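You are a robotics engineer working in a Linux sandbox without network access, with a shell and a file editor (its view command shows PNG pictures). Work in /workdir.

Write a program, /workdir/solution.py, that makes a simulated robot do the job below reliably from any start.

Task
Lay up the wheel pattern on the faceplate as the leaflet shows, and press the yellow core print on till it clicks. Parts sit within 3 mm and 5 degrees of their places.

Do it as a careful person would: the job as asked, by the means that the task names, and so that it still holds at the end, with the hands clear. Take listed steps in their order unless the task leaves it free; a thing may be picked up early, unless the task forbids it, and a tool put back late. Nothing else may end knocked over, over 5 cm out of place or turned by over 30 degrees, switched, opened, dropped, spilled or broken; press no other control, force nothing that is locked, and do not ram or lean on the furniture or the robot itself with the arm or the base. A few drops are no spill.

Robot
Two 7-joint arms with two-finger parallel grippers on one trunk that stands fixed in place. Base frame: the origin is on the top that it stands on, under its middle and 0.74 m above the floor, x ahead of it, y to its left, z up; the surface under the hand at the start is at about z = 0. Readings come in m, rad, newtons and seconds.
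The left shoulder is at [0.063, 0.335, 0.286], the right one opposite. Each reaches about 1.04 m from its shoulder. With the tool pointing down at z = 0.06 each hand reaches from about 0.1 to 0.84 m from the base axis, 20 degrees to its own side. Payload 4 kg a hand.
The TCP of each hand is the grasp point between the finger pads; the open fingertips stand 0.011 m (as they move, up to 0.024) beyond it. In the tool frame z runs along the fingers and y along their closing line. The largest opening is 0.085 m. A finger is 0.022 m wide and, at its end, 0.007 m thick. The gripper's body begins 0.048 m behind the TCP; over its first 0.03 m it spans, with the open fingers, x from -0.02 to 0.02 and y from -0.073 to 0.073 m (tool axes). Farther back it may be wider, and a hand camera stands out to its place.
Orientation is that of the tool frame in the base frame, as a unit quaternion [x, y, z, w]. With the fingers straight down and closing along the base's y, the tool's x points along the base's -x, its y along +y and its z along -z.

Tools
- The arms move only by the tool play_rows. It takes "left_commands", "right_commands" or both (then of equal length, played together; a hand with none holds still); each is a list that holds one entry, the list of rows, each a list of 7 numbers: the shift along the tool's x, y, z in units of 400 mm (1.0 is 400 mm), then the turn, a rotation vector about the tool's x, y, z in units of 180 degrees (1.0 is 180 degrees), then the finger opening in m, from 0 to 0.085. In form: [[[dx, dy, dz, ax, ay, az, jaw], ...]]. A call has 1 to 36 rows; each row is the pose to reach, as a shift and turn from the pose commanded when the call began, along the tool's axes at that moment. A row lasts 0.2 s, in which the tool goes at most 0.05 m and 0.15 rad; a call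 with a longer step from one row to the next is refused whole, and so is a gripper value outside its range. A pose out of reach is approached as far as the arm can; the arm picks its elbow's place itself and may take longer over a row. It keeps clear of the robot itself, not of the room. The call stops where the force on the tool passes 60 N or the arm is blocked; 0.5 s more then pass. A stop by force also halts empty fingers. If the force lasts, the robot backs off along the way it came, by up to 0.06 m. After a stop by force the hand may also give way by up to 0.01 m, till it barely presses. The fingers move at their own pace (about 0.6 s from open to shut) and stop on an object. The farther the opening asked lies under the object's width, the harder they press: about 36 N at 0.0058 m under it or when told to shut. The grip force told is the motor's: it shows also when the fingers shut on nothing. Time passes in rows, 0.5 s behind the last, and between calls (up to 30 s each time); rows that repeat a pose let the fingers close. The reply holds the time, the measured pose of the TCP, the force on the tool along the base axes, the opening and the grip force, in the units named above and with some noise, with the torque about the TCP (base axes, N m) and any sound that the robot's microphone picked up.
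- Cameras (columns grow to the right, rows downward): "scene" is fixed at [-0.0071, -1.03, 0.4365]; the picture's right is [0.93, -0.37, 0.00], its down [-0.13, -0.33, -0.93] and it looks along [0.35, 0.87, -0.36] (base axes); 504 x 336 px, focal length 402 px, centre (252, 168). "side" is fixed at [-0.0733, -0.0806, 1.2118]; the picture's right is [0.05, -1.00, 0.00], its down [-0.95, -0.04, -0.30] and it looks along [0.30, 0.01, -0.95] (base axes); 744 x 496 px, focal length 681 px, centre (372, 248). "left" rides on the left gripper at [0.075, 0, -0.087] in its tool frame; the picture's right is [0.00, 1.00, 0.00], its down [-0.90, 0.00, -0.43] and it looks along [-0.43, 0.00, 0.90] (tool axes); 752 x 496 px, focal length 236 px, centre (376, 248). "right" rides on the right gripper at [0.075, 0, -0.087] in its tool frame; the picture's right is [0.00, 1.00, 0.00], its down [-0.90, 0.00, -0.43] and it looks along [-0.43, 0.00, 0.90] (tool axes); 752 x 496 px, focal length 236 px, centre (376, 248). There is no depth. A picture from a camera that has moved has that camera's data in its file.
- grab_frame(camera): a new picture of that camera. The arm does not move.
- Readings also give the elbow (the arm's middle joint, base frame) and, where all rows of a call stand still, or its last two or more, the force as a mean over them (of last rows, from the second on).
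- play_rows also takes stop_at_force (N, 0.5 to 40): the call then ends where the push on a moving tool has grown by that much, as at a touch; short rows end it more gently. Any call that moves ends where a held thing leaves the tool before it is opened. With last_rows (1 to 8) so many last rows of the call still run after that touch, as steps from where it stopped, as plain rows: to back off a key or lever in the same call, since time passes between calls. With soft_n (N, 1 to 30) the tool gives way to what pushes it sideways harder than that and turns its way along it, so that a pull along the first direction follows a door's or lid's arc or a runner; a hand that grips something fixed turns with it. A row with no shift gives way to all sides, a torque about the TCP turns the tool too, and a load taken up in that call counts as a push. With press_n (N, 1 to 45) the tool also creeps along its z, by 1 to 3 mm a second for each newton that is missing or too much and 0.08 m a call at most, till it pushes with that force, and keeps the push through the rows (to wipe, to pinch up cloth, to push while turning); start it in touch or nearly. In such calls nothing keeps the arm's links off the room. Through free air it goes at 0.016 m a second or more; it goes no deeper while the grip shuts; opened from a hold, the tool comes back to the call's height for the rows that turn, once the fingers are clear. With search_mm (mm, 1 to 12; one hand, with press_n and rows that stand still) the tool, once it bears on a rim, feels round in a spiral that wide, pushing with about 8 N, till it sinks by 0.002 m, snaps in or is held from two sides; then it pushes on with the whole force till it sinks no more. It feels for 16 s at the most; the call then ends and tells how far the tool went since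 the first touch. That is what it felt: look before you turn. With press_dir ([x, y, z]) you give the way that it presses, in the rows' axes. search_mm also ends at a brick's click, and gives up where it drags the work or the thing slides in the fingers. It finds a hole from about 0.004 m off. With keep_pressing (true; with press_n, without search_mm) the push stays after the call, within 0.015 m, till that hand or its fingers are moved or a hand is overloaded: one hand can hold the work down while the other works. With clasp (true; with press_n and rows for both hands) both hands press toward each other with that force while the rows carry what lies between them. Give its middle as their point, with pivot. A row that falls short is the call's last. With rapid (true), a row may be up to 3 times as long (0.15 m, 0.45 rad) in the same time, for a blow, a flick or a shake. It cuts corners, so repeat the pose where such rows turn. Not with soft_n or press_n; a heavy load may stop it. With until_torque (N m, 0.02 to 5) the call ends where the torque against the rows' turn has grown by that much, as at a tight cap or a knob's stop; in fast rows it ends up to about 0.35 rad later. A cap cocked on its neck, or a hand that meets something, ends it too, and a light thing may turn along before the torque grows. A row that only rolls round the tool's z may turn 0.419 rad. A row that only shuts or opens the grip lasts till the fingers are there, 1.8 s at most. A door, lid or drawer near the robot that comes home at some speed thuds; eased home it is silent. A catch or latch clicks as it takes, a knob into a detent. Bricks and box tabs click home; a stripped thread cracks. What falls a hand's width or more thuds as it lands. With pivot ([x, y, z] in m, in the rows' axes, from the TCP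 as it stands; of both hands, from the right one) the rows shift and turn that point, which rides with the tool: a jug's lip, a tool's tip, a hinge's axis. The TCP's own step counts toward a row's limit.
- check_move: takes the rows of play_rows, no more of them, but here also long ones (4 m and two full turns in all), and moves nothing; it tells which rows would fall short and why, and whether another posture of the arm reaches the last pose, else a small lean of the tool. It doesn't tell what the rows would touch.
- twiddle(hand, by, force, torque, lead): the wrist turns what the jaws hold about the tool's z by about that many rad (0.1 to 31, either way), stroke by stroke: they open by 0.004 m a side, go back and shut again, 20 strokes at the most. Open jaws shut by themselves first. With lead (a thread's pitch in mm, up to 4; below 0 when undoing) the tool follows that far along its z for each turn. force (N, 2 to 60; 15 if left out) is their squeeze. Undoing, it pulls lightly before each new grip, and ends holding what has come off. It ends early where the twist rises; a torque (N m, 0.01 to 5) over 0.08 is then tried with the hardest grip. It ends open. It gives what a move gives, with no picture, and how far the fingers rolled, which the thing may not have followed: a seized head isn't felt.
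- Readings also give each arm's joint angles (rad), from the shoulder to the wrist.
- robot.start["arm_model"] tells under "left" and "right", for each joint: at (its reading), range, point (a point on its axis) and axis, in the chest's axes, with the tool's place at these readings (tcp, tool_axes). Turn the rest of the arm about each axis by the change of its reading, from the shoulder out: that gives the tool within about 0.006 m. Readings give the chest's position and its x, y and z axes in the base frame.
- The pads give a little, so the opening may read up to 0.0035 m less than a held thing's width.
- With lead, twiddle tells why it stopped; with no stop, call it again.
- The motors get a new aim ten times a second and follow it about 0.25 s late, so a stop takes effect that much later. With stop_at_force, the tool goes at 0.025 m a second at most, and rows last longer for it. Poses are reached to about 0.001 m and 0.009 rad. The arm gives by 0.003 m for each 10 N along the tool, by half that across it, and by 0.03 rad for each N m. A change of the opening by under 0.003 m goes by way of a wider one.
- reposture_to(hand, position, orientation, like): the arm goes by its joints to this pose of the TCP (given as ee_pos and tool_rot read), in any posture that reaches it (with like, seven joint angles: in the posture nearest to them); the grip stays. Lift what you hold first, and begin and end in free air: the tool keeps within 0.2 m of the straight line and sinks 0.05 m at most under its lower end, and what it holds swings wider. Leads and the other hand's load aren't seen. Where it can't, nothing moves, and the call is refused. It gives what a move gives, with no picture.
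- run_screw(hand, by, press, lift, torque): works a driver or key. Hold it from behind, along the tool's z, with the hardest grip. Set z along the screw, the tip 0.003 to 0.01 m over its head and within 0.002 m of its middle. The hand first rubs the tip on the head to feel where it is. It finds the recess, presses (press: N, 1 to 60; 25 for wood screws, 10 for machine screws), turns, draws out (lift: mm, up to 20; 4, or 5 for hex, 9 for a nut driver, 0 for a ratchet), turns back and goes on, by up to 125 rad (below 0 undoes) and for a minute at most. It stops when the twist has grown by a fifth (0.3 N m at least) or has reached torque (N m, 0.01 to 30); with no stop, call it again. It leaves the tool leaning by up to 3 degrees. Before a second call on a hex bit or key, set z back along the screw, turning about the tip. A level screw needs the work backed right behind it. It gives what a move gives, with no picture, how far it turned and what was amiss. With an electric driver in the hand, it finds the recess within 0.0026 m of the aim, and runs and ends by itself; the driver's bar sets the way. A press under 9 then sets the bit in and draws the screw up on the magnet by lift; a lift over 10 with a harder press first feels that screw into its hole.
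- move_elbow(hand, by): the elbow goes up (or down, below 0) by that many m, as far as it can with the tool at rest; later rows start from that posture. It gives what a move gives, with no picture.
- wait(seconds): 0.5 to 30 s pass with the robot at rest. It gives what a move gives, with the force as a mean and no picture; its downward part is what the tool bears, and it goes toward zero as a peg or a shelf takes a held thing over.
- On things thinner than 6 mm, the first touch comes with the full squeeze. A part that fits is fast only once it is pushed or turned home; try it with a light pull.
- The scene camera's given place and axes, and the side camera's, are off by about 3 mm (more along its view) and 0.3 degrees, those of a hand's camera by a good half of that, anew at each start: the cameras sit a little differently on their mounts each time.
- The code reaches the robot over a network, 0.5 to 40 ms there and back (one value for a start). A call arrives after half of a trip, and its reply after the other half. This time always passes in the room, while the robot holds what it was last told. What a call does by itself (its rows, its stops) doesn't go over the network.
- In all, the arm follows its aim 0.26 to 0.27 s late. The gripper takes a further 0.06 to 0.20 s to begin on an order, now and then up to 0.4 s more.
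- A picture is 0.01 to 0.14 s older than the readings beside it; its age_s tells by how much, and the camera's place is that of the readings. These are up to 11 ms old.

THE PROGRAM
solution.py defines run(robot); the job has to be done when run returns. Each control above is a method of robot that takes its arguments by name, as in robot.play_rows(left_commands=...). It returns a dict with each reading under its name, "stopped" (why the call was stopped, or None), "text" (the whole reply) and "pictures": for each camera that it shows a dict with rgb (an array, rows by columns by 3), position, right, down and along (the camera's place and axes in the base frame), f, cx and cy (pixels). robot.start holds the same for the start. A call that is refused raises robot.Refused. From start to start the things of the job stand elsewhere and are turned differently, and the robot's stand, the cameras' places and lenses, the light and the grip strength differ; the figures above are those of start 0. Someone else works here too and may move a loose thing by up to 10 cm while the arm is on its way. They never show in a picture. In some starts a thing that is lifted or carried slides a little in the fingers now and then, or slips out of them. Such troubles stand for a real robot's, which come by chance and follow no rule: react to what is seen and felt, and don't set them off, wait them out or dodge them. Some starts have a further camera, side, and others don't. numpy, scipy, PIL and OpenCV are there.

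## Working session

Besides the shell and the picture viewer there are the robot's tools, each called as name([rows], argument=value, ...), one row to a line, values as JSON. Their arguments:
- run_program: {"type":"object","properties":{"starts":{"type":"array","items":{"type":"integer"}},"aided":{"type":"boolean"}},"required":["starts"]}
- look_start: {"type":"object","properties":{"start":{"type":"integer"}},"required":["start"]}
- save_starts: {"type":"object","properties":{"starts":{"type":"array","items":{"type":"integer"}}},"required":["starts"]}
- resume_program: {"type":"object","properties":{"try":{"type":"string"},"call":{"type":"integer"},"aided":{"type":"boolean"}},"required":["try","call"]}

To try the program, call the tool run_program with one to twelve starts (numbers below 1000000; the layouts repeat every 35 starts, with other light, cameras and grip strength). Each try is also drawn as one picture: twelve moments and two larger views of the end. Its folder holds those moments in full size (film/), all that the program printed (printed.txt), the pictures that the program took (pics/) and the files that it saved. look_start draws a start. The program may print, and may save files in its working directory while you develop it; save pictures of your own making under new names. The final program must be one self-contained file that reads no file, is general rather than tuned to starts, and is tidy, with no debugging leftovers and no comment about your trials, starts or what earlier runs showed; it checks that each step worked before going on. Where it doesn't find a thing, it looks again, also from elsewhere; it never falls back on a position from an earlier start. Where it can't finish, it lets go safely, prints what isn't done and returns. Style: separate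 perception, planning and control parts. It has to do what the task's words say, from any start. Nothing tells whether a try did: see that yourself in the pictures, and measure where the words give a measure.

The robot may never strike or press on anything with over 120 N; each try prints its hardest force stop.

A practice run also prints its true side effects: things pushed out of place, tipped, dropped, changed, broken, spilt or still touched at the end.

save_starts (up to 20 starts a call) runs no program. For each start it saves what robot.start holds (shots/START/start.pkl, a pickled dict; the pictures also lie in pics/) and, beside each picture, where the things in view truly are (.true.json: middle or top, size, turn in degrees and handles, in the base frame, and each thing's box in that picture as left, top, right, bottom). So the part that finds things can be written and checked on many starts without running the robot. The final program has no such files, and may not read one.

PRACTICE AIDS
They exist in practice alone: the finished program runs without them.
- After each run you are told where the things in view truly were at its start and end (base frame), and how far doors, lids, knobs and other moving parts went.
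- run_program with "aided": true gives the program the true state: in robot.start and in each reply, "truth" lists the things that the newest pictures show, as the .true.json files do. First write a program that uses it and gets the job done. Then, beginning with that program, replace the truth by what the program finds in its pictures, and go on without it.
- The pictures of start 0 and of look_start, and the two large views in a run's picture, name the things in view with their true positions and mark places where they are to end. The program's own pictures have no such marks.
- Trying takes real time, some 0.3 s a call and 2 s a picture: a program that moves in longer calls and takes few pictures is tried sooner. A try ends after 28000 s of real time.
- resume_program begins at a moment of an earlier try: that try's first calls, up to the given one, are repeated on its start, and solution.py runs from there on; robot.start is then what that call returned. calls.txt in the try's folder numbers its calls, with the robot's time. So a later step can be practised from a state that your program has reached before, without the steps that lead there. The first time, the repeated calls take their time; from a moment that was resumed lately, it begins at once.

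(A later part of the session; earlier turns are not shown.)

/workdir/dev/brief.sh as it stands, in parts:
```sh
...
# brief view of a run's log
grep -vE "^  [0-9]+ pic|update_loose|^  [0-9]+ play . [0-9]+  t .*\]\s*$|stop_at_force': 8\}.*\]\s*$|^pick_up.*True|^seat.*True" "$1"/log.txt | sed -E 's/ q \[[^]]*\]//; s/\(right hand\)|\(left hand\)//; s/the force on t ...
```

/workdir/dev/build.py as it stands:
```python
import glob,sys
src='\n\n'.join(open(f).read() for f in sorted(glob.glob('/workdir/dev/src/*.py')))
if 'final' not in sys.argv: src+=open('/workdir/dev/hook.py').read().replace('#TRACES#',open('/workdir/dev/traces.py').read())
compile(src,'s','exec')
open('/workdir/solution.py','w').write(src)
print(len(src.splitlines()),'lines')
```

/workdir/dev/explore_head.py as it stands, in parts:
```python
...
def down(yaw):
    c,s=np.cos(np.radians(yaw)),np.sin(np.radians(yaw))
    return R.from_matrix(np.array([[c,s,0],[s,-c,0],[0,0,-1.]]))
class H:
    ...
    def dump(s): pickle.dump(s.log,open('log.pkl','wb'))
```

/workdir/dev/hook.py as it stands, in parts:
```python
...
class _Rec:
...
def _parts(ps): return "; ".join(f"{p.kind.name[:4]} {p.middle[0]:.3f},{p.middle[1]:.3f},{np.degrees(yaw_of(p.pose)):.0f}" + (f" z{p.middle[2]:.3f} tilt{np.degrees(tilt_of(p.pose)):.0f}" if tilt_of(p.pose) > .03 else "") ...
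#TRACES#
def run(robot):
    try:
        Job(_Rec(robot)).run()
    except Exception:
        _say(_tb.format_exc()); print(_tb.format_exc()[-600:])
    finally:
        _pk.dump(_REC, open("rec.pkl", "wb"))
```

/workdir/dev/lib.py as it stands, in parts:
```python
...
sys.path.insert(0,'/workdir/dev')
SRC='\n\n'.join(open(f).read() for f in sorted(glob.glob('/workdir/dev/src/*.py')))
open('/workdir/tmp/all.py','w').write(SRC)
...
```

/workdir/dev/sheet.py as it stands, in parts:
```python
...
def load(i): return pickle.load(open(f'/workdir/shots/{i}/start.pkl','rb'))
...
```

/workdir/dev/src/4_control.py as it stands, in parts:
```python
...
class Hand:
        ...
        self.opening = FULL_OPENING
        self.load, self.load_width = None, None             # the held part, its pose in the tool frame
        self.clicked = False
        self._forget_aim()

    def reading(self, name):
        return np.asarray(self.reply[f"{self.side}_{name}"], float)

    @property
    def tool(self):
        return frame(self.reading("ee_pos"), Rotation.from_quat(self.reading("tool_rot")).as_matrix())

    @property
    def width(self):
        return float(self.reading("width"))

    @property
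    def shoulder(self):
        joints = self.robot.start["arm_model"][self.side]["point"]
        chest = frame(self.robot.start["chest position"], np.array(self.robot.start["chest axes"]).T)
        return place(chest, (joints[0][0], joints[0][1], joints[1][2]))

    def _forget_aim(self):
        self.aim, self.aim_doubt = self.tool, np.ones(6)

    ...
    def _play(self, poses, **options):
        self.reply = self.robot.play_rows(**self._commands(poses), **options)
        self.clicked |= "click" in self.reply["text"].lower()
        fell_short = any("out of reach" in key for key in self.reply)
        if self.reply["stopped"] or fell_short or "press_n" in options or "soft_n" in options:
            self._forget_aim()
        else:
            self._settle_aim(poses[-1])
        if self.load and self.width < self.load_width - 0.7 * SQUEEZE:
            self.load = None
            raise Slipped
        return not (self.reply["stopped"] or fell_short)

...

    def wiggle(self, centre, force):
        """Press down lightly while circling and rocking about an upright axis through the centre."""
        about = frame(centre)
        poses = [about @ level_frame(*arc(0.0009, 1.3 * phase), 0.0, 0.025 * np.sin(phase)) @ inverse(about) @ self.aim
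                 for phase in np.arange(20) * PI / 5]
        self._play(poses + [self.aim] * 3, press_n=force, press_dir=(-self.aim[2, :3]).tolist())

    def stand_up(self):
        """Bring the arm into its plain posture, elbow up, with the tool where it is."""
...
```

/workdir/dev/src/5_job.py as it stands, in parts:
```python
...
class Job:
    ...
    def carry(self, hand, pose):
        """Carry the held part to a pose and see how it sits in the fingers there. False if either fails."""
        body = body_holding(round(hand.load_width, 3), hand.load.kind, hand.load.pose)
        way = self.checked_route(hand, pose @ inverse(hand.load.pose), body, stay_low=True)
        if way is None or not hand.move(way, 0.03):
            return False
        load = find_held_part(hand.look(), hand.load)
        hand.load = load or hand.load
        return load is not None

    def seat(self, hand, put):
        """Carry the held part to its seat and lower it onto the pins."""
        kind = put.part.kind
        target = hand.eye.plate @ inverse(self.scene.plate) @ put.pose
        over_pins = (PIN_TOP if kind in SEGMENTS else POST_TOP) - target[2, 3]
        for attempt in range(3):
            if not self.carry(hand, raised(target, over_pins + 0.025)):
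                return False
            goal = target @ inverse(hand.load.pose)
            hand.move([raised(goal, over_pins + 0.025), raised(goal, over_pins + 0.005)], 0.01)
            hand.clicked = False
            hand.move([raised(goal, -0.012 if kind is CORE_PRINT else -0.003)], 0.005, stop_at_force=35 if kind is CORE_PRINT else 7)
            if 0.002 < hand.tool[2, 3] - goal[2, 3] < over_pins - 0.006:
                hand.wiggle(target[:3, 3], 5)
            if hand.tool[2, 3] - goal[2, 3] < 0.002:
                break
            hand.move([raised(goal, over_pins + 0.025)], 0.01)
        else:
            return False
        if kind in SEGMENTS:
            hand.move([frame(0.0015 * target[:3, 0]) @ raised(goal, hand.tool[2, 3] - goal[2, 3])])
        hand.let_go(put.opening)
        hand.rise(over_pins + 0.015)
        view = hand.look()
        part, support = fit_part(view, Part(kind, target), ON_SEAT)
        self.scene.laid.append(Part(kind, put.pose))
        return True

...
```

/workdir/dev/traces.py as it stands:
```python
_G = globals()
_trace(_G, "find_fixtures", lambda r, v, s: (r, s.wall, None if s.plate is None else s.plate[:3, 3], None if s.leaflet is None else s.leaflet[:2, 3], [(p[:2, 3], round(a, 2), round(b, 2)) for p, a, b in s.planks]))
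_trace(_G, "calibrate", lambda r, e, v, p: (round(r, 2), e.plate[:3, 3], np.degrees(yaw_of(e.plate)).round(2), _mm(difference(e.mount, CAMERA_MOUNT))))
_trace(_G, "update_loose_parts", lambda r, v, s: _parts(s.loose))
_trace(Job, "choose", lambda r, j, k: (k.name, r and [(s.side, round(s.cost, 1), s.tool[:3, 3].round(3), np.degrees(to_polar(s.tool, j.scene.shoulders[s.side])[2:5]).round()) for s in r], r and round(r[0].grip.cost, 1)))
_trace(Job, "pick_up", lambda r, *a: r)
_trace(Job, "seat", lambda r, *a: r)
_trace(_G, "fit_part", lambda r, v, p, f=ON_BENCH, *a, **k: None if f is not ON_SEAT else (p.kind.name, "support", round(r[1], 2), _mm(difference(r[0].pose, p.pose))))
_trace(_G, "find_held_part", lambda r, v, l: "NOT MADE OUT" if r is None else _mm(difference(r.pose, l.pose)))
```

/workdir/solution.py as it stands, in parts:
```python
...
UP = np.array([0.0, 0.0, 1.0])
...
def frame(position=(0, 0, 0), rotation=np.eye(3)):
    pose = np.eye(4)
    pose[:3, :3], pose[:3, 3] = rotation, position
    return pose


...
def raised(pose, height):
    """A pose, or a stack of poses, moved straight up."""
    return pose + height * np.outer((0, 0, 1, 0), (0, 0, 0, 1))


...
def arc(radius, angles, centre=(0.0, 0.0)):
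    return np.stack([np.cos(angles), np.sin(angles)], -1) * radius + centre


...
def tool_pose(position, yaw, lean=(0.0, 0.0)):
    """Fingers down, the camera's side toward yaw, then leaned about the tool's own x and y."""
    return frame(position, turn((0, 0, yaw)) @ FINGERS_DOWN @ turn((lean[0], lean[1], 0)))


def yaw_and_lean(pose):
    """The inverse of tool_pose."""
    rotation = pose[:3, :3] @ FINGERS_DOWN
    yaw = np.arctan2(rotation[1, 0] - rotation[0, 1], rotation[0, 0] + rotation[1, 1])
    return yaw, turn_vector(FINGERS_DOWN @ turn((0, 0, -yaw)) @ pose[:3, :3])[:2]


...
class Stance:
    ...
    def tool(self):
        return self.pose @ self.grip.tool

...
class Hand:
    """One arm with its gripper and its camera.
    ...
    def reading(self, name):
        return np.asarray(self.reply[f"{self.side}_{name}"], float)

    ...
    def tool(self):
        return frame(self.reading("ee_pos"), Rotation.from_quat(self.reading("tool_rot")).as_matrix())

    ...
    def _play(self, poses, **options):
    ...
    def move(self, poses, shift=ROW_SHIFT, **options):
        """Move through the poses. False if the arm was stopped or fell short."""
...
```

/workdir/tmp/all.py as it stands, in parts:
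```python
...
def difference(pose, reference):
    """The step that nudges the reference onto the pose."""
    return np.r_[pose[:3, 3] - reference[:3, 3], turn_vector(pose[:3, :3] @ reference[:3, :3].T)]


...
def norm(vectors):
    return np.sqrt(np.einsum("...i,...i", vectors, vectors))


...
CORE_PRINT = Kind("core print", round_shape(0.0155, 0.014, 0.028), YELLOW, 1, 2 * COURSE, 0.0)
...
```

```bash
cd /workdir; python - <<'E'
import pickle
rec=pickle.load(open('runs/009_start6/rec.pkl','rb'))
print(rec[0][2]['truth'][0:20])
E
sed -n '150,176p' <(grep -E "^  [0-9]+ " runs/009_start6/log.txt) | head -0; awk '/^  15[3-9] |^  1[67][0-9] /' runs/009_start6/log.txt | cut -c1-330 | sed -E 's/, .press_dir.: \[[^]]*\]//'; grep -n "^choose.*spoke" runs/009_start6/log.txt
```

```text
[{'name': 'notched pine segment', 'centre': [-0.008, 0.545, 0.012], 'size': [0.056, 0.146, 0.024], 'yaw': 138.0, 'tilt': 0, 'foot_top_z': [0.0, 0.024]}, {'name': 'mahogany segment', 'centre': [0.007, 0.137, 0.012], 'size': [0.056, 0.146, 0.024], 'yaw': 164.0, 'tilt': 0, 'foot_top_z': [0.0, 0.024]}, {'name': 'notched pine segment', 'centre': [0.2, 0.515, 0.012], 'size': [0.056, 0.146, 0.024], 'yaw': -13.0, 'tilt': 0, 'foot_top_z': [0.0, 0.024]}, {'name': 'mahogany segment', 'centre': [0.111, 0.194, 0.012], 'size': [0.056, 0.146, 0.024], 'yaw': 4.0, 'tilt': 0, 'foot_top_z': [0.0, 0.024]}, {'name': 'notched pine segment', 'centre': [0.293, 0.49, 0.012], 'size': [0.056, 0.146, 0.024], 'yaw': 2.0, 'tilt': 0, 'foot_top_z': [0.0, 0.024]}, {'name': 'mahogany segment', 'centre': [0.304, 0.093, 0.012], 'size': [0.056, 0.146, 0.024], 'yaw': 4.0, 'tilt': 0, 'foot_top_z': [0.0, 0.024]}, {'name': 'notched pine segment', 'centre': [0.473, 0.518, 0.012], 'size': [0.056, 0.146, 0.024], 'yaw': -9.0, 'tilt': 0, 'foot_top_z':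 [0.0, 0.024]}, {'name': 'mahogany segment', 'centre': [0.383, 0.072, 0.012], 'size': [0.056, 0.146, 0.024], 'yaw': -1.0, 'tilt': 0, 'foot_top_z': [0.0, 0.024]}, {'name': 'spoke cross', 'centre': [0.403, 0.747, 0.006], 'size': [0.158, 0.158, 0.012], 'yaw': 3.0, 'tilt': 0, 'foot_top_z': [0.0, 0.012]}, {'name': 'low hub', 'centre': [0.181, -0.022, 0.006], 'size': [0.044, 0.042, 0.012], 'yaw': -130.0, 'tilt': 0, 'foot_top_z': [0.0, 0.012]}, {'name': 'tall hub', 'centre': [0.37, -0.043, 0.012], 'size': [0.044, 0.042, 0.024], 'yaw': -1.0, 'tilt': 0, 'foot_top_z': [0.0, 0.024]}, {'name': 'core print', 'centre': [0.376, -0.146, 0.014], 'size': [0.031, 0.031, 0.028], 'yaw': 175.0, 'tilt': 0, 'foot_top_z': [0.0, 0.028]}, {'name': 'leaflet', 'centre': [0.533, 0.169, 0.133], 'size': [0.42, 0.193, 0.265], 'yaw': -88.0, 'tilt': 0, 'foot_top_z': [0.0, 0.265]}, {'name': 'mahogany plank', 'centre': [0.6, -0.212, 0.039], 'size': [0.26, 0.07, 0.026], 'yaw': -92.0, 'tilt': 0, 'foot_top_z': [0.026, 0.052]}]
  153 play l 5  t 269.4 [0.4059, 0.7443, 0.0751] w 0.0477 F [0.9, -0.1, -0.5] q [-1.   0.9 -0.5  1.5  0.6  1.   1.1]  
  155 play l 29  t 275.8 [0.2523, 0.2983, 0.1384] w 0.0477 F [-0.1, 0.3, -0.3] q [-0.4  0.2 -0.8  2.4  0.3  0.8  0.2]  
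  156 pic left
  157 play l 4  t 277.4 [0.2528, 0.2987, 0.1199] w 0.0477 F [-0.8, 0.9, -1.3] q [-0.3  0.3 -0.7  2.4  0.4  0.7  0. ]  
  158 play l 13 {'stop_at_force': 7} t 280.5 [0.2526, 0.2975, 0.071] w 0.0467 F [-0.3, -0.6, 1.9] q [-0.1  0.4 -0.6  2.5  0.6  0.5 -0.2] stopped in row 13 (left hand): the force on the tool changed by as much as was asked; the commanded pose now l 
  159 play l 23 {'press_n': 5} t 285.6 [0.2524, 0.2976, 0.0697] w 0.0467 F [-0.6, 0.3, 4.4] q [-0.1  0.4 -0.6  2.5  0.7  0.5 -0.2]  
  160 play l 9  t 288.0 [0.2536, 0.2987, 0.1384] w 0.0467 F [0.9, 1.0, -0.6] q [-0.4  0.2 -0.8  2.4  0.3  0.8  0.1]  
  162 play l 4  t 289.4 [0.2522, 0.2981, 0.1396] w 0.0467 F [-0.7, -0.3, -0.7] q [-0.4  0.2 -0.8  2.4  0.3  0.8  0.1]  
  163 pic left
  164 play l 4  t 291.0 [0.2518, 0.299, 0.1194] w 0.0467 F [-0.5, 0.8, -0.3] q [-0.4  0.2 -0.7  2.5  0.4  0.6  0.1]  
  165 play l 13 {'stop_at_force': 7} t 293.4 [0.25, 0.2987, 0.0844] w 0.0472 F [0.3, 0.2, -1.3] q [-0.4  0.4 -0.8  2.5  0.8  0.5 -0.3] stopped in row 9 (left hand): the force on the tool changed by as much as was asked; the commanded pose now li 
  166 play l 23 {'press_n': 5} t 296.1 [0.2518, 0.2983, 0.0768] w 0.0472 F [-5.5, -0.3, 4.7] q [-0.6  0.9 -1.5  2.5  1.1  1.1 -0.9]  {'left hand out of reach, approached as far as the arm can': 'row 10 (row 10: joint 4 at its end (1 is at the shoulder);
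  167 play l 8  t 298.2 [0.2513, 0.2998, 0.1377] w 0.0472 F [-0.3, -0.1, -0.9] q [-0.8  0.8 -1.8  2.4  0.9  1.2 -0.8]  
  169 play l 4  t 299.6 [0.2508, 0.2993, 0.1385] w 0.0472 F [-0.1, 0.2, 0.0] q [-0.8  0.8 -1.8  2.4  0.9  1.2 -0.8]  
  170 pic left
  171 play l 4  t 301.2 [0.2509, 0.2996, 0.1187] w 0.0472 F [0.1, 0.5, -0.4] q [-0.8  0.8 -1.7  2.5  1.   1.2 -0.8]  
  172 play l 13 {'stop_at_force': 7} t 303.7 [0.2515, 0.2987, 0.0762] w 0.0472 F [-2.7, -0.7, 0.9] q [-0.6  0.9 -1.5  2.5  1.1  1.1 -1. ]  {'left hand out of reach, approached as far as the arm can': 'row 10 (row 10: joint 4 at its end (1 is at the shoulder); short by 0.006 m and 0.0 rad)'}
  173 play l 23 {'press_n': 5} t 306.3 [0.2516, 0.2987, 0.0712] w 0.0469 F [-7.2, -2.6, 2.1] q [-0.6  0.9 -1.5  2.5  1.2  1.1 -0.9]  {'left hand out of reach, approached as far as the arm can': 'row 10 (row 10: joint 4 at its end (1 is at the shoulder);
  174 play l 8  t 308.5 [0.2519, 0.3001, 0.1389] w 0.0469 F [1.1, -0.5, -0.4] q [-0.8  0.8 -1.8  2.4  0.9  1.2 -0.8]  
  176 play l 29  t 315.0 [0.4072, 0.7454, 0.0765] w 0.0469 F [0.4, -0.7, -0.6] q [-1.4  1.3 -1.5  1.5  1.4  1.6  0.7]  
  177 pic left
  178 play l 12 {'stop_at_force': 5} t 318.2 [0.4076, 0.7444, 0.0264] w 0.0469 F [1.4, -0.2, 0.6] q [-1.4  1.4 -1.4  1.5  1.5  1.5  0.7] stopped in row 12 (left hand): the force on the tool changed by as much as was asked; the commanded pose now l 
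  179 play l 3  t 319.7 [0.4076, 0.7445, 0.0264] w 0.0621 F [0.6, 0.5, 0.1] q [-1.4  1.4 -1.4  1.5  1.5  1.5  0.7]  
155:choose [0.4s] ('spoke cross', [('left', 0.3, array([0.406, 0.745, 0.025]), array([-87.,  -0., -10.])), ('left', 0.6, array([0.252, 0.298, 0.065]), array([-28.,   0., -10.]))], 0.5)
193:choose [0.3s] ('spoke cross', [('left', 0.3, array([0.409, 0.744, 0.027]), array([-87.,   0., -10.])), ('left', 0.6, array([0.252, 0.298, 0.065]), array([-28.,   0., -10.]))], 0.5)
206:choose [0.4s] ('spoke cross', [('left', 0.3, array([0.409, 0.744, 0.025]), array([-88.,   0., -10.])), ('left', 0.6, array([0.252, 0.298, 0.065]), array([-28.,   0., -10.]))], 0.5)
212:choose [0.4s] ('spoke cross', [('left', 0.3, array([0.478, 0.746, 0.025]), array([-83.,   0., -10.])), ('left', 0.6, array([0.252, 0.298, 0.065]), array([-28.,   0., -10.]))], 0.5)
```

```bash
cd /workdir; cat > dev/slides.py <<'E'
"""true in-hand slides and moved parts, from aided runs"""
import sys,glob,pickle,numpy as np
from scipy.spatial.transform import Rotation as Ro
dirs=[d for a in sys.argv[1:] for d in sorted(glob.glob(f'/workdir/runs/{a}*'),key=lambda d:int(d.split('start')[1]))]
for d in dirs:
    rec=pickle.load(open(d+'/rec.pkl','rb')); print('==',d.split('/')[-1], 'grip',max(r.get(s+'_finger_force',0) for a,k,r in rec if isinstance(r,dict) for s in('left','right')))
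    prev=None; last={}
    for n,(a,k,r) in enumerate(rec):
        if a not in('play_rows',) or not isinstance(r,dict) or 'truth' not in r: continue
        side='left' if 'left_commands' in k else 'right'
        T=[t for t in r['truth'] if t['name'] not in('leaflet','mahogany plank')]
        p=np.array(r[side+'_ee_pos']);R=Ro.from_quat(r[side+'_tool_rot']).as_matrix()
        held=None
        if r[side+'_finger_force']>10 and T:
            t=min(T,key=lambda t:np.linalg.norm(np.array(t['centre'])-p))
            if np.linalg.norm(np.array(t['centre'])-p)<0.07:
                held=(t['name'],R.T@(np.array(t['centre'])-p),(t['yaw']-np.degrees(np.arctan2(R[1,0],R[0,0])))%360,t['tilt'],p,r[side+'_width'])
        if held and prev and held[0]==prev[0]:
            dp=(held[1]-prev[1])*1000; dy=(held[2]-prev[2]+180)%360-180
            if (np.abs(dp).max()>2.2 or abs(dy)>2.5 or abs(held[3]-prev[3])>2.5) and 'stop_at_force' not in k and 'press_n' not in k:
                print('  slide',n,held[0],dp.round(1),'yaw',round(dy),'tilt',prev[3],held[3],'from',prev[4],'to',p,'w',prev[5],held[5])
        if prev and not held and k[side+'_commands'][0][-1][-1]<prev[5]: print('  LOST',n,prev[0],'from',prev[4],'to',p,[t for t in T if t['name']==prev[0]])
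        prev=held
E
python dev/slides.py 008 009
```

```text
== 008_start0 grip 36.5
== 008_start1 grip 30.5
== 008_start2 grip 31.7
== 008_start3 grip 28.3
== 009_start4 grip 35.4
  slide 59 low hub [-0.3  0.2 -0.1] yaw 6 tilt 0 0 from [ 0.1274 -0.1948  0.0733] to [0.3478 0.1992 0.1412] w 0.043 0.0422
  LOST 120 notched pine segment from [0.5909 0.4679 0.0273] to [0.5918 0.467  0.0765] [{'name': 'notched pine segment', 'centre': [0.201, 0.344, 0.012], 'size': [0.056, 0.146, 0.024], 'yaw': -17.0, 'tilt': 0, 'foot_top_z': [0.0, 0.024]}, {'name': 'notched pine segment', 'centre': [0.35, 0.277, 0.04], 'size': [0.056, 0.146, 0.024], 'yaw': 90.0, 'tilt': 0, 'foot_top_z': [0.028, 0.052]}, {'name': 'notched pine segment', 'centre': [0.35, 0.123, 0.04], 'size': [0.056, 0.146, 0.024], 'yaw': -90.0, 'tilt': 0, 'foot_top_z': [0.028, 0.052]}, {'name': 'notched pine segment', 'centre': [0.596, 0.488, 0.012], 'size': [0.056, 0.146, 0.024], 'yaw': -131.0, 'tilt': 0, 'foot_top_z': [0.0, 0.024]}]
  slide 139 notched pine segment [-1.   0.1  3. ] yaw -1 tilt 0 0 from [0.589  0.4798 0.077 ] to [0.4342 0.1992 0.124 ] w 0.0368 0.0368
  slide 235 mahogany segment [-0.5 -0.5  4.1] yaw -1 tilt 0 1 from [ 0.5489 -0.1148  0.0767] to [0.2881 0.1377 0.1258] w 0.0369 0.0369
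== 009_start5 grip 31.6
== 009_start6 grip 32.4
  slide 164 spoke cross [ 0.2 -0.   0.6] yaw 0 tilt 5 1 from [0.2522 0.2981 0.1396] to [0.2518 0.299  0.1194] w 0.0467 0.0467
== 009_start7 grip 31.1
  slide 57 low hub [ 0.5  0.4 -0.2] yaw -1 tilt 20 2 from [0.351  0.1    0.1383] to [0.3448 0.0964 0.1156] w 0.042 0.042
== 009_start8 grip 27.3
  slide 48 low hub [ 0.4  0.5 -0.5] yaw -4 tilt 0 0 from [ 0.5121 -0.3432  0.075 ] to [0.3505 0.051  0.1365] w 0.0428 0.0416
  slide 102 notched pine segment [0.  0.1 3.3] yaw 1 tilt 0 0 from [0.5276 0.4522 0.0757] to [0.3217 0.0732 0.159 ] w 0.0367 0.0367
== 009_start9 grip 24.3
== 009_start10 grip 33.4
== 009_start11 grip 32.4
```

```bash
cd /workdir; f(){ awk -v a=$2 -v b=$3 '{ if ($1 ~ /^[0-9]+$/) n=$1; if (n>=a && n<=b) print }' runs/$1/log.txt | sed -E 's/ q \[[^]]*\]//; s/, .press_dir.: \[[^]]*\]//; s/\((right|left) hand\)//; s/the force on the tool changed by as much as was asked.*/FORCE/; s/array//g' | cut -c1-${4:-200}; }; declare -f f > dev/f.sh; f 009_start4 113 132; echo; f 009_start6 69 84; ls runs/009_start4/pics | wc -l
```

```text
  114 play l 36  t 202.7 [0.5886, 0.4692, 0.0758] w 0.0522 F [0.2, 0.9, -0.1]  
  115 play l 1  t 203.5 [0.5882, 0.47, 0.0771] w 0.0522 F [-0.3, 0.8, -0.5]  
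  116 pic left
update_loose_parts [0.1s] spok 0.263,0.647,66; maho 0.394,-0.006,-23; maho 0.550,-0.105,-90; core 0.571,-0.170,0; tall 0.397,-0.262,-0; maho 0.146,0.001,3; maho 0.277,-0.045,-8; pine 0.202,0.350,-12; 
  117 play l 4  t 205.1 [0.5914, 0.4672, 0.0583] w 0.0522 F [-0.2, 0.1, 0.0]  
  118 play l 8 {'stop_at_force': 8} t 207.3 [0.5908, 0.4679, 0.0271] w 0.0522 F [-0.4, -0.8, 0.1]  
  119 play l 3  t 208.8 [0.5909, 0.4679, 0.0273] w 0.0368 F [-0.6, 0.1, 0.3]  
  120 play l 5  t 210.4 [0.5918, 0.467, 0.0765] w 0.0259 F [-0.4, 0.2, -0.5]  
  121 pic left
  122 play l 3  t 211.9 [0.5918, 0.4669, 0.0763] w 0.0517 F [-0.1, 0.0, -0.4]  
  123 play l 5  t 213.4 [0.5923, 0.4677, 0.1272] w 0.0517 F [-0.2, 0.2, 0.0]  
  124 pic left
  126 play l 20  t 218.2 [0.5512, 0.4554, 0.131] w 0.0517 F [-0.8, 0.5, -0.4]  
  127 pic left
update_loose_parts [0.2s] spok 0.263,0.647,66; maho 0.394,-0.006,-23; maho 0.550,-0.105,-90; core 0.571,-0.170,0; tall 0.397,-0.262,-0; maho 0.146,0.001,3; maho 0.277,-0.045,-8; pine 0.202,0.350,-12; 
choose [0.9s] ('pine segment', [('left', 0.4, ([0.589, 0.48 , 0.027]), ([-57.,   0.,  -0.])), ('left', 0.4, ([0.436, 0.199, 0.055]), ([109.,   0.,   0.]))], 0.0)
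  130 play l 3  t 220.7 [0.5512, 0.4553, 0.1308] w 0.0517 F [-0.2, -0.3, -1.0]  
  132 play l 10  t 223.3 [0.5886, 0.4805, 0.0767] w 0.0517 F [-0.7, 0.4, -0.6]  

  70 play l 19  t 141.2 [0.3024, 0.4906, 0.0773] w 0.0523 F [0.9, -0.1, 0.6]  
  71 pic left
update_loose_parts [0.3s] pine -0.008,0.545,138; spok 0.404,0.747,3; maho 0.111,0.196,4; maho 0.007,0.138,164; maho 0.304,0.094,4; maho 0.383,0.072,-1; tall 0.370,-0.043,0; core 0.375,-0.146,0; pine 0
  72 play l 4  t 143.0 [0.3045, 0.4837, 0.0586] w 0.0523 F [0.1, 1.0, -0.1]  
  73 play l 8 {'stop_at_force': 8} t 145.2 [0.304, 0.483, 0.0267] w 0.0523 F [-0.6, -0.5, 0.0]  
  74 play l 3  t 146.5 [0.304, 0.483, 0.0268] w 0.0365 F [-0.9, 0.5, -0.1]  
  75 play l 5  t 148.1 [0.3038, 0.4834, 0.0778] w 0.0365 F [0.2, 0.7, -0.1]  
pick_up [0.5s] True
  77 play l 17  t 152.1 [0.3364, 0.301, 0.1232] w 0.0365 F [0.0, -0.2, 0.3]  
  78 pic left
find_held_part [0.2s] [ 6.9  0.2 -0.   0.3  0.  -5.8]
  79 play l 4  t 153.8 [0.3361, 0.2937, 0.1042] w 0.0365 F [-0.1, 0.3, -0.4]  
  80 play l 12 {'stop_at_force': 7} t 156.8 [0.3353, 0.2937, 0.0551] w 0.0365 F [-1.0, -0.3, 0.7] stopped in row 12 : FORCE
  81 play l 2  t 157.7 [0.336, 0.2932, 0.055] w 0.0365 F [-1.6, -0.2, 0.1]  
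  82 play l 3  t 159.1 [0.3368, 0.2939, 0.055] w 0.0449 F [0.5, 0.6, 0.1]  
  83 play l 5  t 160.7 [0.3364, 0.2944, 0.1144] w 0.0449 F [-0.5, -0.5, 0.1]  
  84 pic left
fit_part [0.0s] ('pine segment', 'support', 0.94, ([ 1.5,  0.3,  0.2, -0.1, -0.5,  0.2]))
seat [0.5s] True
choose [0.7s] ('pine segment', [('left', 0.2, ([0.21 , 0.516, 0.029]), ([ 21.,   0., -10.])), ('left', 0.4, ([0.252, 0.214, 0.057]), ([ 25.,   0., -10.]))], 0.5)
116
```

```bash
cd /workdir; cat > dev/exp.py <<'E'
"""build an experiment: sources + hook + the given body as run()"""
import glob,sys
src='\n\n'.join(open(f).read() for f in sorted(glob.glob('/workdir/dev/src/*.py')))
src+=open('/workdir/dev/hook.py').read().replace('#TRACES#',open('/workdir/dev/traces.py').read())
src+='\n'+open(sys.argv[1]).read()+'''
def run(robot):
    try: experiment(_Rec(robot))
    except Exception: print(_tb.format_exc()[-900:])
    finally: _pk.dump(_REC, open("rec.pkl", "wb"))
'''
compile(src,'s','exec'); open('/workdir/solution.py','w').write(src)
E
cat > tmp/e1.py <<'E'
def experiment(robot):
    h = Hand(robot, "right"); h.opening = 0.034
    def hub():
        t=[t for t in h.reply["truth"] if t["name"]=="low hub"][0]; return t["centre"], t["tilt"]
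    def st(tag): print("   ",tag, h.tool[:3,3].round(4), hub(), h.reply.get("right_mean force", h.reading("wrist_force")), h.width, (h.reply["stopped"] or "")[:18])
    yaw = yaw_and_lean(h.aim)[0]
    ax = np.array([np.cos(yaw), np.sin(yaw), 0]); ay = np.array([-np.sin(yaw), np.cos(yaw), 0])
    c0 = np.array([0.349, 0.0998, 0.0])
    for method in ("spiral", "search"):
      for off in ((1.5,0),(-1.5,0),(2.5,0),(-2.5,0),(0,2.5),(3.5,0)):
        c = c0 + (off[0]*ax + off[1]*ay)/1000
        top = 0.09 + 0.0236
        P = lambda z: tool_pose(c + z*UP, yaw)
        h.move([P(top+0.012), P(top+0.003)], 0.01)
        print(method, off); st("over")
        ok = h.move([P(top-0.012)], 0.0012, stop_at_force=3); st("entry")
        if not ok:
            if method == "spiral":
                a = h.aim
                poses = [frame((*arc(0.0003+0.0027*k/32, k*0.7), 0)) @ a for k in range(33)]
                h._play(poses + [a]*3, press_n=3, press_dir=(-a[2,:3]).tolist())
            else:
                h._play([h.aim]*3, press_n=5, search_mm=4)
                print("    ", {k:v for k,v in h.reply.items() if not any(x in k for x in ("left_","right_","chest","text","truth","pictures"))})
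            st(method)
        h.move([raised(h.aim, top+0.012-h.aim[2,3])], 0.01); st("up")
        if hub()[1] > 3:
            q = c0 + (-0.045, 0, 0)
            h.move([tool_pose(q+(top+0.012)*UP, yaw), tool_pose(q+0.066*UP, yaw)], 0.015)
            h.move([tool_pose(q+0.045*UP, yaw)], 0.003, stop_at_force=15); st("levelled")
            h.move([tool_pose(q+(top+0.012)*UP, yaw)], 0.015)
E
python dev/exp.py tmp/e1.py; sed -n 55,62p runs/009_start7/calls.txt | cut -c1-150; grep -n "98.2" runs/009_start7/calls.txt | cut -c1-100
```

```text
55 109.3 s play_rows
56 109.3 s grab_frame
57 111.1 s play_rows
58 114.6 s play_rows
59 119.7 s play_rows
60 122.3 s play_rows
61 122.3 s check_move
62 123.6 s play_rows
48:48 98.2 s play_rows
49:49 98.2 s grab_frame
```

resume_program(try="009_start7", call=48, aided=true)

```text
start 7: the program ran to its end; ended at 254 s after 49 calls; force stops 0; side effects: wheel hub low is still touched; picture: runs/010_start7/film.png
truly, at the start (base frame, m): notched pine segment middle [0.198, 0.139, 0.012], turned 19.0 degrees; mahogany segment middle [0.15, -0.077, 0.012], turned -69.0 degrees; notched pine segment middle [0.177, 0.309, 0.012], turned -1.0 degrees; mahogany segment middle [0.292, -0.077, 0.012], turned 8.0 degrees; notched pine segment middle [0.332, 0.334, 0.012], turned -172.0 degrees; mahogany segment middle [0.39, -0.119, 0.012], turned 10.0 degrees; notched pine segment middle [0.428, 0.283, 0.012], turned -175.0 degrees; mahogany segment middle [0.484, -0.114, 0.012], turned -2.0 degrees; spoke cross middle [0.312, 0.567, 0.006], turned -84.0 degrees; low hub middle [0.358, -0.305, 0.006], turned 75.0 degrees; tall hub middle [0.143, -0.256, 0.012], turned -60.0 degrees; core print middle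 [0.507, -0.234, 0.014], turned 73.0 degrees; leaflet middle [0.652, 0.142, 0.133], turned -93.0 degrees
truly, at the end (base frame, m): notched pine segment middle [0.198, 0.139, 0.012], turned 19.0 degrees; mahogany segment middle [0.15, -0.077, 0.012], turned -69.0 degrees; notched pine segment middle [0.177, 0.309, 0.012], turned -1.0 degrees; mahogany segment middle [0.292, -0.077, 0.012], turned 8.0 degrees; notched pine segment middle [0.332, 0.334, 0.012], turned -172.0 degrees; mahogany segment middle [0.39, -0.119, 0.012], turned 10.0 degrees; notched pine segment middle [0.428, 0.283, 0.012], turned -175.0 degrees; mahogany segment middle [0.484, -0.114, 0.012], turned -2.0 degrees; spoke cross middle [0.312, 0.567, 0.006], turned -84.0 degrees; low hub middle [0.35, 0.099, 0.109], turned 66.0 degrees; tall hub middle [0.143, -0.256, 0.012], turned -60.0 degrees; core print middle [0.507, -0.234, 0.014], turned 73.0 degrees; leaflet middle [0.652, 0.142, 0.133], turned -93.0 degrees
262] ([0.35, 0.101, 0.11], 0) [-0.1 -1.   0.6] 0.042 
search (-2.5, 0)
    over [0.347  0.0984 0.1166] ([0.346, 0.098, 0.1], 0) [ 0.1 -0.2 -0.1] 0.042 
    entry [0.348  0.0988 0.1125] ([0.347, 0.098, 0.096], 0) [-0.7 -0.6  0.3] 0.042 stopped in row 7 (
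     {'stopped': 'stopped in row 3 (right hand): it sank and bears again, or is held from two sides; the commanded pose is now the measured one', 'clock': 217.9, "right joints allow a turn about the tool's z of": [3.316, -4.363], 'the right tool went since the first touch': [0.0028, 0.0021, -0.062], 'stopped in row 3 (right hand)': 'it sank and bears again, or is held from two sides; the commanded pose is now the measured one'}
    search [0.3509 0.1011 0.0504] ([0.35, 0.101, 0.034], 0) [0.39, -0.17, 1.19] 0.042 stopped in row 3 (
    up [0.3509 0.101  0.126 ] ([0.35, 0.1, 0.109], 0) [-0.4  1.2 -0.1] 0.042 
search (0, 2.5)
    over [0.3477 0.1021 0.1165] ([0.347, 0.102, 0.1], 0) [-0.3  0.3  0.1] 0.042 
    entry [0.3473 0.1028 0.1127] ([0.346, 0.102, 0.096], 0) [ 0.1 -0.5  0.4] 0.042 stopped in row 7 (
     {'stopped': 'stopped in row 3 (right hand): it sank and bears again, or is held from two sides; the commanded pose is now the measured one', 'clock': 233.7, "right joints allow a turn about the tool's z of": [3.316, -4.363], 'the right tool went since the first touch': [0.0034, -0.0019, -0.062], 'stopped in row 3 (right hand)': 'it sank and bears again, or is held from two sides; the commanded pose is now the measured one'}
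    search [0.3509 0.1012 0.0505] ([0.35, 0.1, 0.034], 0) [0.06, -0.11, 1.7] 0.042 stopped in row 3 (
    up [0.3501 0.1015 0.126 ] ([0.349, 0.101, 0.11], 0) [ 0.6 -1.4 -0.4] 0.0417 
search (3.5, 0)
    over [0.352  0.1004 0.1164] ([0.351, 0.1, 0.1], 0) [ 0.4 -0.6 -0.2] 0.0417 
    entry [0.3518 0.1012 0.1063] ([0.351, 0.1, 0.09], 1) [-0.2 -0.4  0. ] 0.0417 stopped in row 11 
     {'stopped': 'stopped in row 3 (right hand): it sank and bears again, or is held from two sides; the commanded pose is now the measured one', 'clock': 251.9, "right joints allow a turn about the tool's z of": [3.491, -4.363], 'the right tool went since the first touch': [-0.0007, -0.001, 0.0001], 'stopped in row 3 (right hand)': 'it sank and bears again, or is held from two sides; the commanded pose is now the measured one'}
    search [0.3509 0.1    0.0506] ([0.35, 0.099, 0.034], 1) [-1.01, -0.66, 2.4] 0.0417 stopped in row 3 (
    up [0.351  0.0994 0.1255] ([0.35, 0.099, 0.109], 1) [ 0.7 -0.2 -0.6] 0.0417
```

```bash
cd /workdir; cut -c1-150 runs/010_start7/printed.txt | grep -v "^     {" | head -60
```

```text
spiral (1.5, 0)
    over [0.3519 0.1013 0.1175] ([0.353, 0.102, 0.1], 0) [-0.3  0.4 -0.4] 0.0431 
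    entry [0.3524 0.101  0.1138] ([0.353, 0.101, 0.096], 1) [-0.5 -0.3  0.4] 0.0431 stopped in row 5 (
    spiral [0.351  0.1007 0.1016] ([0.35, 0.1, 0.084], 10) [-1.83, -1.9, 1.16] 0.042 
    up [0.3509 0.1011 0.1255] ([0.35, 0.101, 0.108], 10) [ 0.3 -0.1  1.2] 0.042 
    levelled [0.3053 0.1004 0.0505] ([0.304, 0.1, 0.034], 0) [-2.5 -2.6 11.7] 0.042 
spiral (-1.5, 0)
    over [0.3478 0.0992 0.1166] ([0.347, 0.099, 0.1], 1) [-0.6  0.3 -0.3] 0.042 
    entry [0.348  0.0993 0.1125] ([0.347, 0.099, 0.096], 1) [-0.2 -0.1 -0.3] 0.042 stopped in row 6 (
    spiral [0.3503 0.1001 0.1052] ([0.349, 0.1, 0.089], 0) [4.53, 1.18, 2.09] 0.042 
    up [0.3492 0.0989 0.1248] ([0.348, 0.098, 0.108], 0) [1.1 1.2 0.3] 0.042 
spiral (2.5, 0)
    over [0.3504 0.1006 0.1163] ([0.349, 0.1, 0.1], 0) [-0.4 -0.2 -0.1] 0.042 
    entry [0.3506 0.1007 0.1066] ([0.349, 0.1, 0.09], 0) [ 0.1 -0.5 -0.1] 0.042 stopped in row 10 
    spiral [0.3503 0.101  0.0826] ([0.349, 0.1, 0.066], 0) [2.23, -0.92, 0.54] 0.042 
    up [0.349  0.1014 0.1252] ([0.348, 0.101, 0.109], 0) [ 0.1  0.  -0.1] 0.042 
spiral (-2.5, 0)
    over [0.3472 0.0991 0.1164] ([0.346, 0.099, 0.1], 0) [ 0.1 -0.4  0.4] 0.042 
    entry [0.3454 0.098  0.1125] ([0.344, 0.098, 0.096], 0) [1.3 0.2 0.8] 0.042 stopped in row 6 (
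    spiral [0.3447 0.0989 0.1125] ([0.344, 0.098, 0.096], 0) [-0.8, -0.41, 3.15] 0.042 
    up [0.345  0.0993 0.1251] ([0.344, 0.099, 0.109], 0) [0.2 0.  0.1] 0.042 
spiral (0, 2.5)
    over [0.3491 0.1033 0.1161] ([0.348, 0.102, 0.1], 0) [0.5 0.  0.8] 0.042 
    entry [0.348  0.1025 0.1124] ([0.347, 0.102, 0.096], 0) [ 0.5 -0.3  0.6] 0.042 stopped in row 7 (
    spiral [0.3498 0.1013 0.1099] ([0.349, 0.101, 0.094], 1) [3.84, -2.48, 2.85] 0.042 
    up [0.3472 0.1029 0.124 ] ([0.346, 0.102, 0.108], 0) [-0.4  0.3 -0.2] 0.042 
spiral (3.5, 0)
    over [0.3515 0.1033 0.1166] ([0.35, 0.103, 0.1], 0) [ 0.   0.4 -0.6] 0.042 
    entry [0.3519 0.1011 0.1091] ([0.351, 0.1, 0.093], 0) [-0.5 -0.6  0.2] 0.042 stopped in row 8 (
    spiral [0.3515 0.1013 0.0848] ([0.35, 0.101, 0.068], 1) [0.09, -0.5, -0.17] 0.042 
    up [0.3516 0.1017 0.1253] ([0.351, 0.101, 0.109], 1) [-0.6  0.   0.3] 0.042 
search (1.5, 0)
    over [0.3501 0.1    0.1162] ([0.349, 0.1, 0.1], 1) [-0.1 -0.1 -0.5] 0.042 
    entry [0.3506 0.1006 0.1017] ([0.349, 0.1, 0.085], 1) [-0.2  0.3  0. ] 0.042 
    up [0.35   0.1018 0.1254] ([0.349, 0.101, 0.109], 1) [-0.8  0.1  0.1] 0.042 
search (-1.5, 0)
    over [0.3484 0.0989 0.1155] ([0.347, 0.098, 0.099], 0) [0.1 0.6 0. ] 0.042 
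    entry [0.3485 0.0994 0.1124] ([0.347, 0.099, 0.096], 0) [-0.3 -0.6  1.1] 0.042 stopped in row 6 (
    search [0.3511 0.1009 0.0505] ([0.35, 0.1, 0.034], 0) [0.21, -0.14, 1.43] 0.042 stopped in row 3 (
    up [0.3511 0.1011 0.1256] ([0.35, 0.1, 0.109], 0) [-0.5  0.  -0.1] 0.042 
search (2.5, 0)
    over [0.3515 0.101  0.1172] ([0.35, 0.1, 0.101], 1) [ 0.7 -0.8 -1.2] 0.042 
    entry [0.3512 0.1012 0.102 ] ([0.35, 0.101, 0.086], 0) [ 0.5 -1.1 -0.9] 0.042 
    up [0.3514 0.102  0.1262] ([0.35, 0.101, 0.11], 0) [-0.1 -1.   0.6] 0.042 
search (-2.5, 0)
    over [0.347  0.0984 0.1166] ([0.346, 0.098, 0.1], 0) [ 0.1 -0.2 -0.1] 0.042 
    entry [0.348  0.0988 0.1125] ([0.347, 0.098, 0.096], 0) [-0.7 -0.6  0.3] 0.042 stopped in row 7 (
    search [0.3509 0.1011 0.0504] ([0.35, 0.101, 0.034], 0) [0.39, -0.17, 1.19] 0.042 stopped in row 3 (
    up [0.3509 0.101  0.126 ] ([0.35, 0.1, 0.109], 0) [-0.4  1.2 -0.1] 0.042 
search (0, 2.5)
    over [0.3477 0.1021 0.1165] ([0.347, 0.102, 0.1], 0) [-0.3  0.3  0.1] 0.042 
    entry [0.3473 0.1028 0.1127] ([0.346, 0.102, 0.096], 0) [ 0.1 -0.5  0.4] 0.042 stopped in row 7 (
    search [0.3509 0.1012 0.0505] ([0.35, 0.1, 0.034], 0) [0.06, -0.11, 1.7] 0.042 stopped in row 3 (
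    up [0.3501 0.1015 0.126 ] ([0.349, 0.101, 0.11], 0) [ 0.6 -1.4 -0.4] 0.0417 
search (3.5, 0)
    over [0.352  0.1004 0.1164] ([0.351, 0.1, 0.1], 0) [ 0.4 -0.6 -0.2] 0.0417 
    entry [0.3518 0.1012 0.1063] ([0.351, 0.1, 0.09], 1) [-0.2 -0.4  0. ] 0.0417 stopped in row 11 
    search [0.3509 0.1    0.0506] ([0.35, 0.099, 0.034], 1) [-1.01, -0.66, 2.4] 0.0417 stopped in row 3 (
    up [0.351  0.0994 0.1255] ([0.35, 0.099, 0.109], 1) [ 0.7 -0.2 -0.6] 0.0417 
```

```bash
cd /workdir; python - <<'E'
import re
p='dev/src/4_control.py'; s=open(p).read()
s=s.replace('''        self.clicked |= "click" in self.reply["text"].lower()
''','''        self.clicked |= any(sound in str(self.reply.get("heard")) for sound in ("snap", "click"))
''')
s=s.replace('''    def wiggle(self, centre, force):''','''    @property
    def downward(self):
        return (-self.aim[2, :3]).tolist()

    def feel_for_pins(self):
        """Spiral under a light push until the held part's bore takes its pin, then follow it down."""
        self._play([self.aim] * 3, press_n=5, press_dir=self.downward, search_mm=4)

    def wiggle(self, centre, force):''').replace("press_dir=(-self.aim[2, :3]).tolist())\n\n    def stand_up","press_dir=self.downward)\n\n    def stand_up")
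open(p,'w').write(s)
p='dev/src/5_job.py'; s=open(p).read()
old=s[s.index("            hand.move([raised(goal, over_pins + 0.025), raised(goal, over_pins + 0.005)], 0.01)"):s.index("            if 0.002 < hand.tool")]
new='''            if norm(difference(goal, put.tool)[3:5]) > 0.12:
                return False
            hand.move([raised(goal, over_pins + 0.025), raised(goal, over_pins + 0.003)], 0.01)
            hand.clicked = False
            if not hand.move([raised(goal, over_pins - 0.009)], 0.0012, stop_at_force=3):
                hand.feel_for_pins()
                goal = frame((*hand.aim[:2, 3], goal[2, 3]), goal[:3, :3])
            if hand.tool[2, 3] - goal[2, 3] < over_pins - 0.006:
                hand.move([raised(goal, -0.012 if kind is CORE_PRINT else -0.003)], 0.004, stop_at_force=35 if kind is CORE_PRINT else 5)
'''
s=s.replace(old,new)
s=s.replace('''        hand.load = load or hand.load
        return load is not None
''','''        hand.load = load or hand.load
        return True
''')
open(p,'w').write(s)
E
python dev/build.py
```

```text
1564 lines
```

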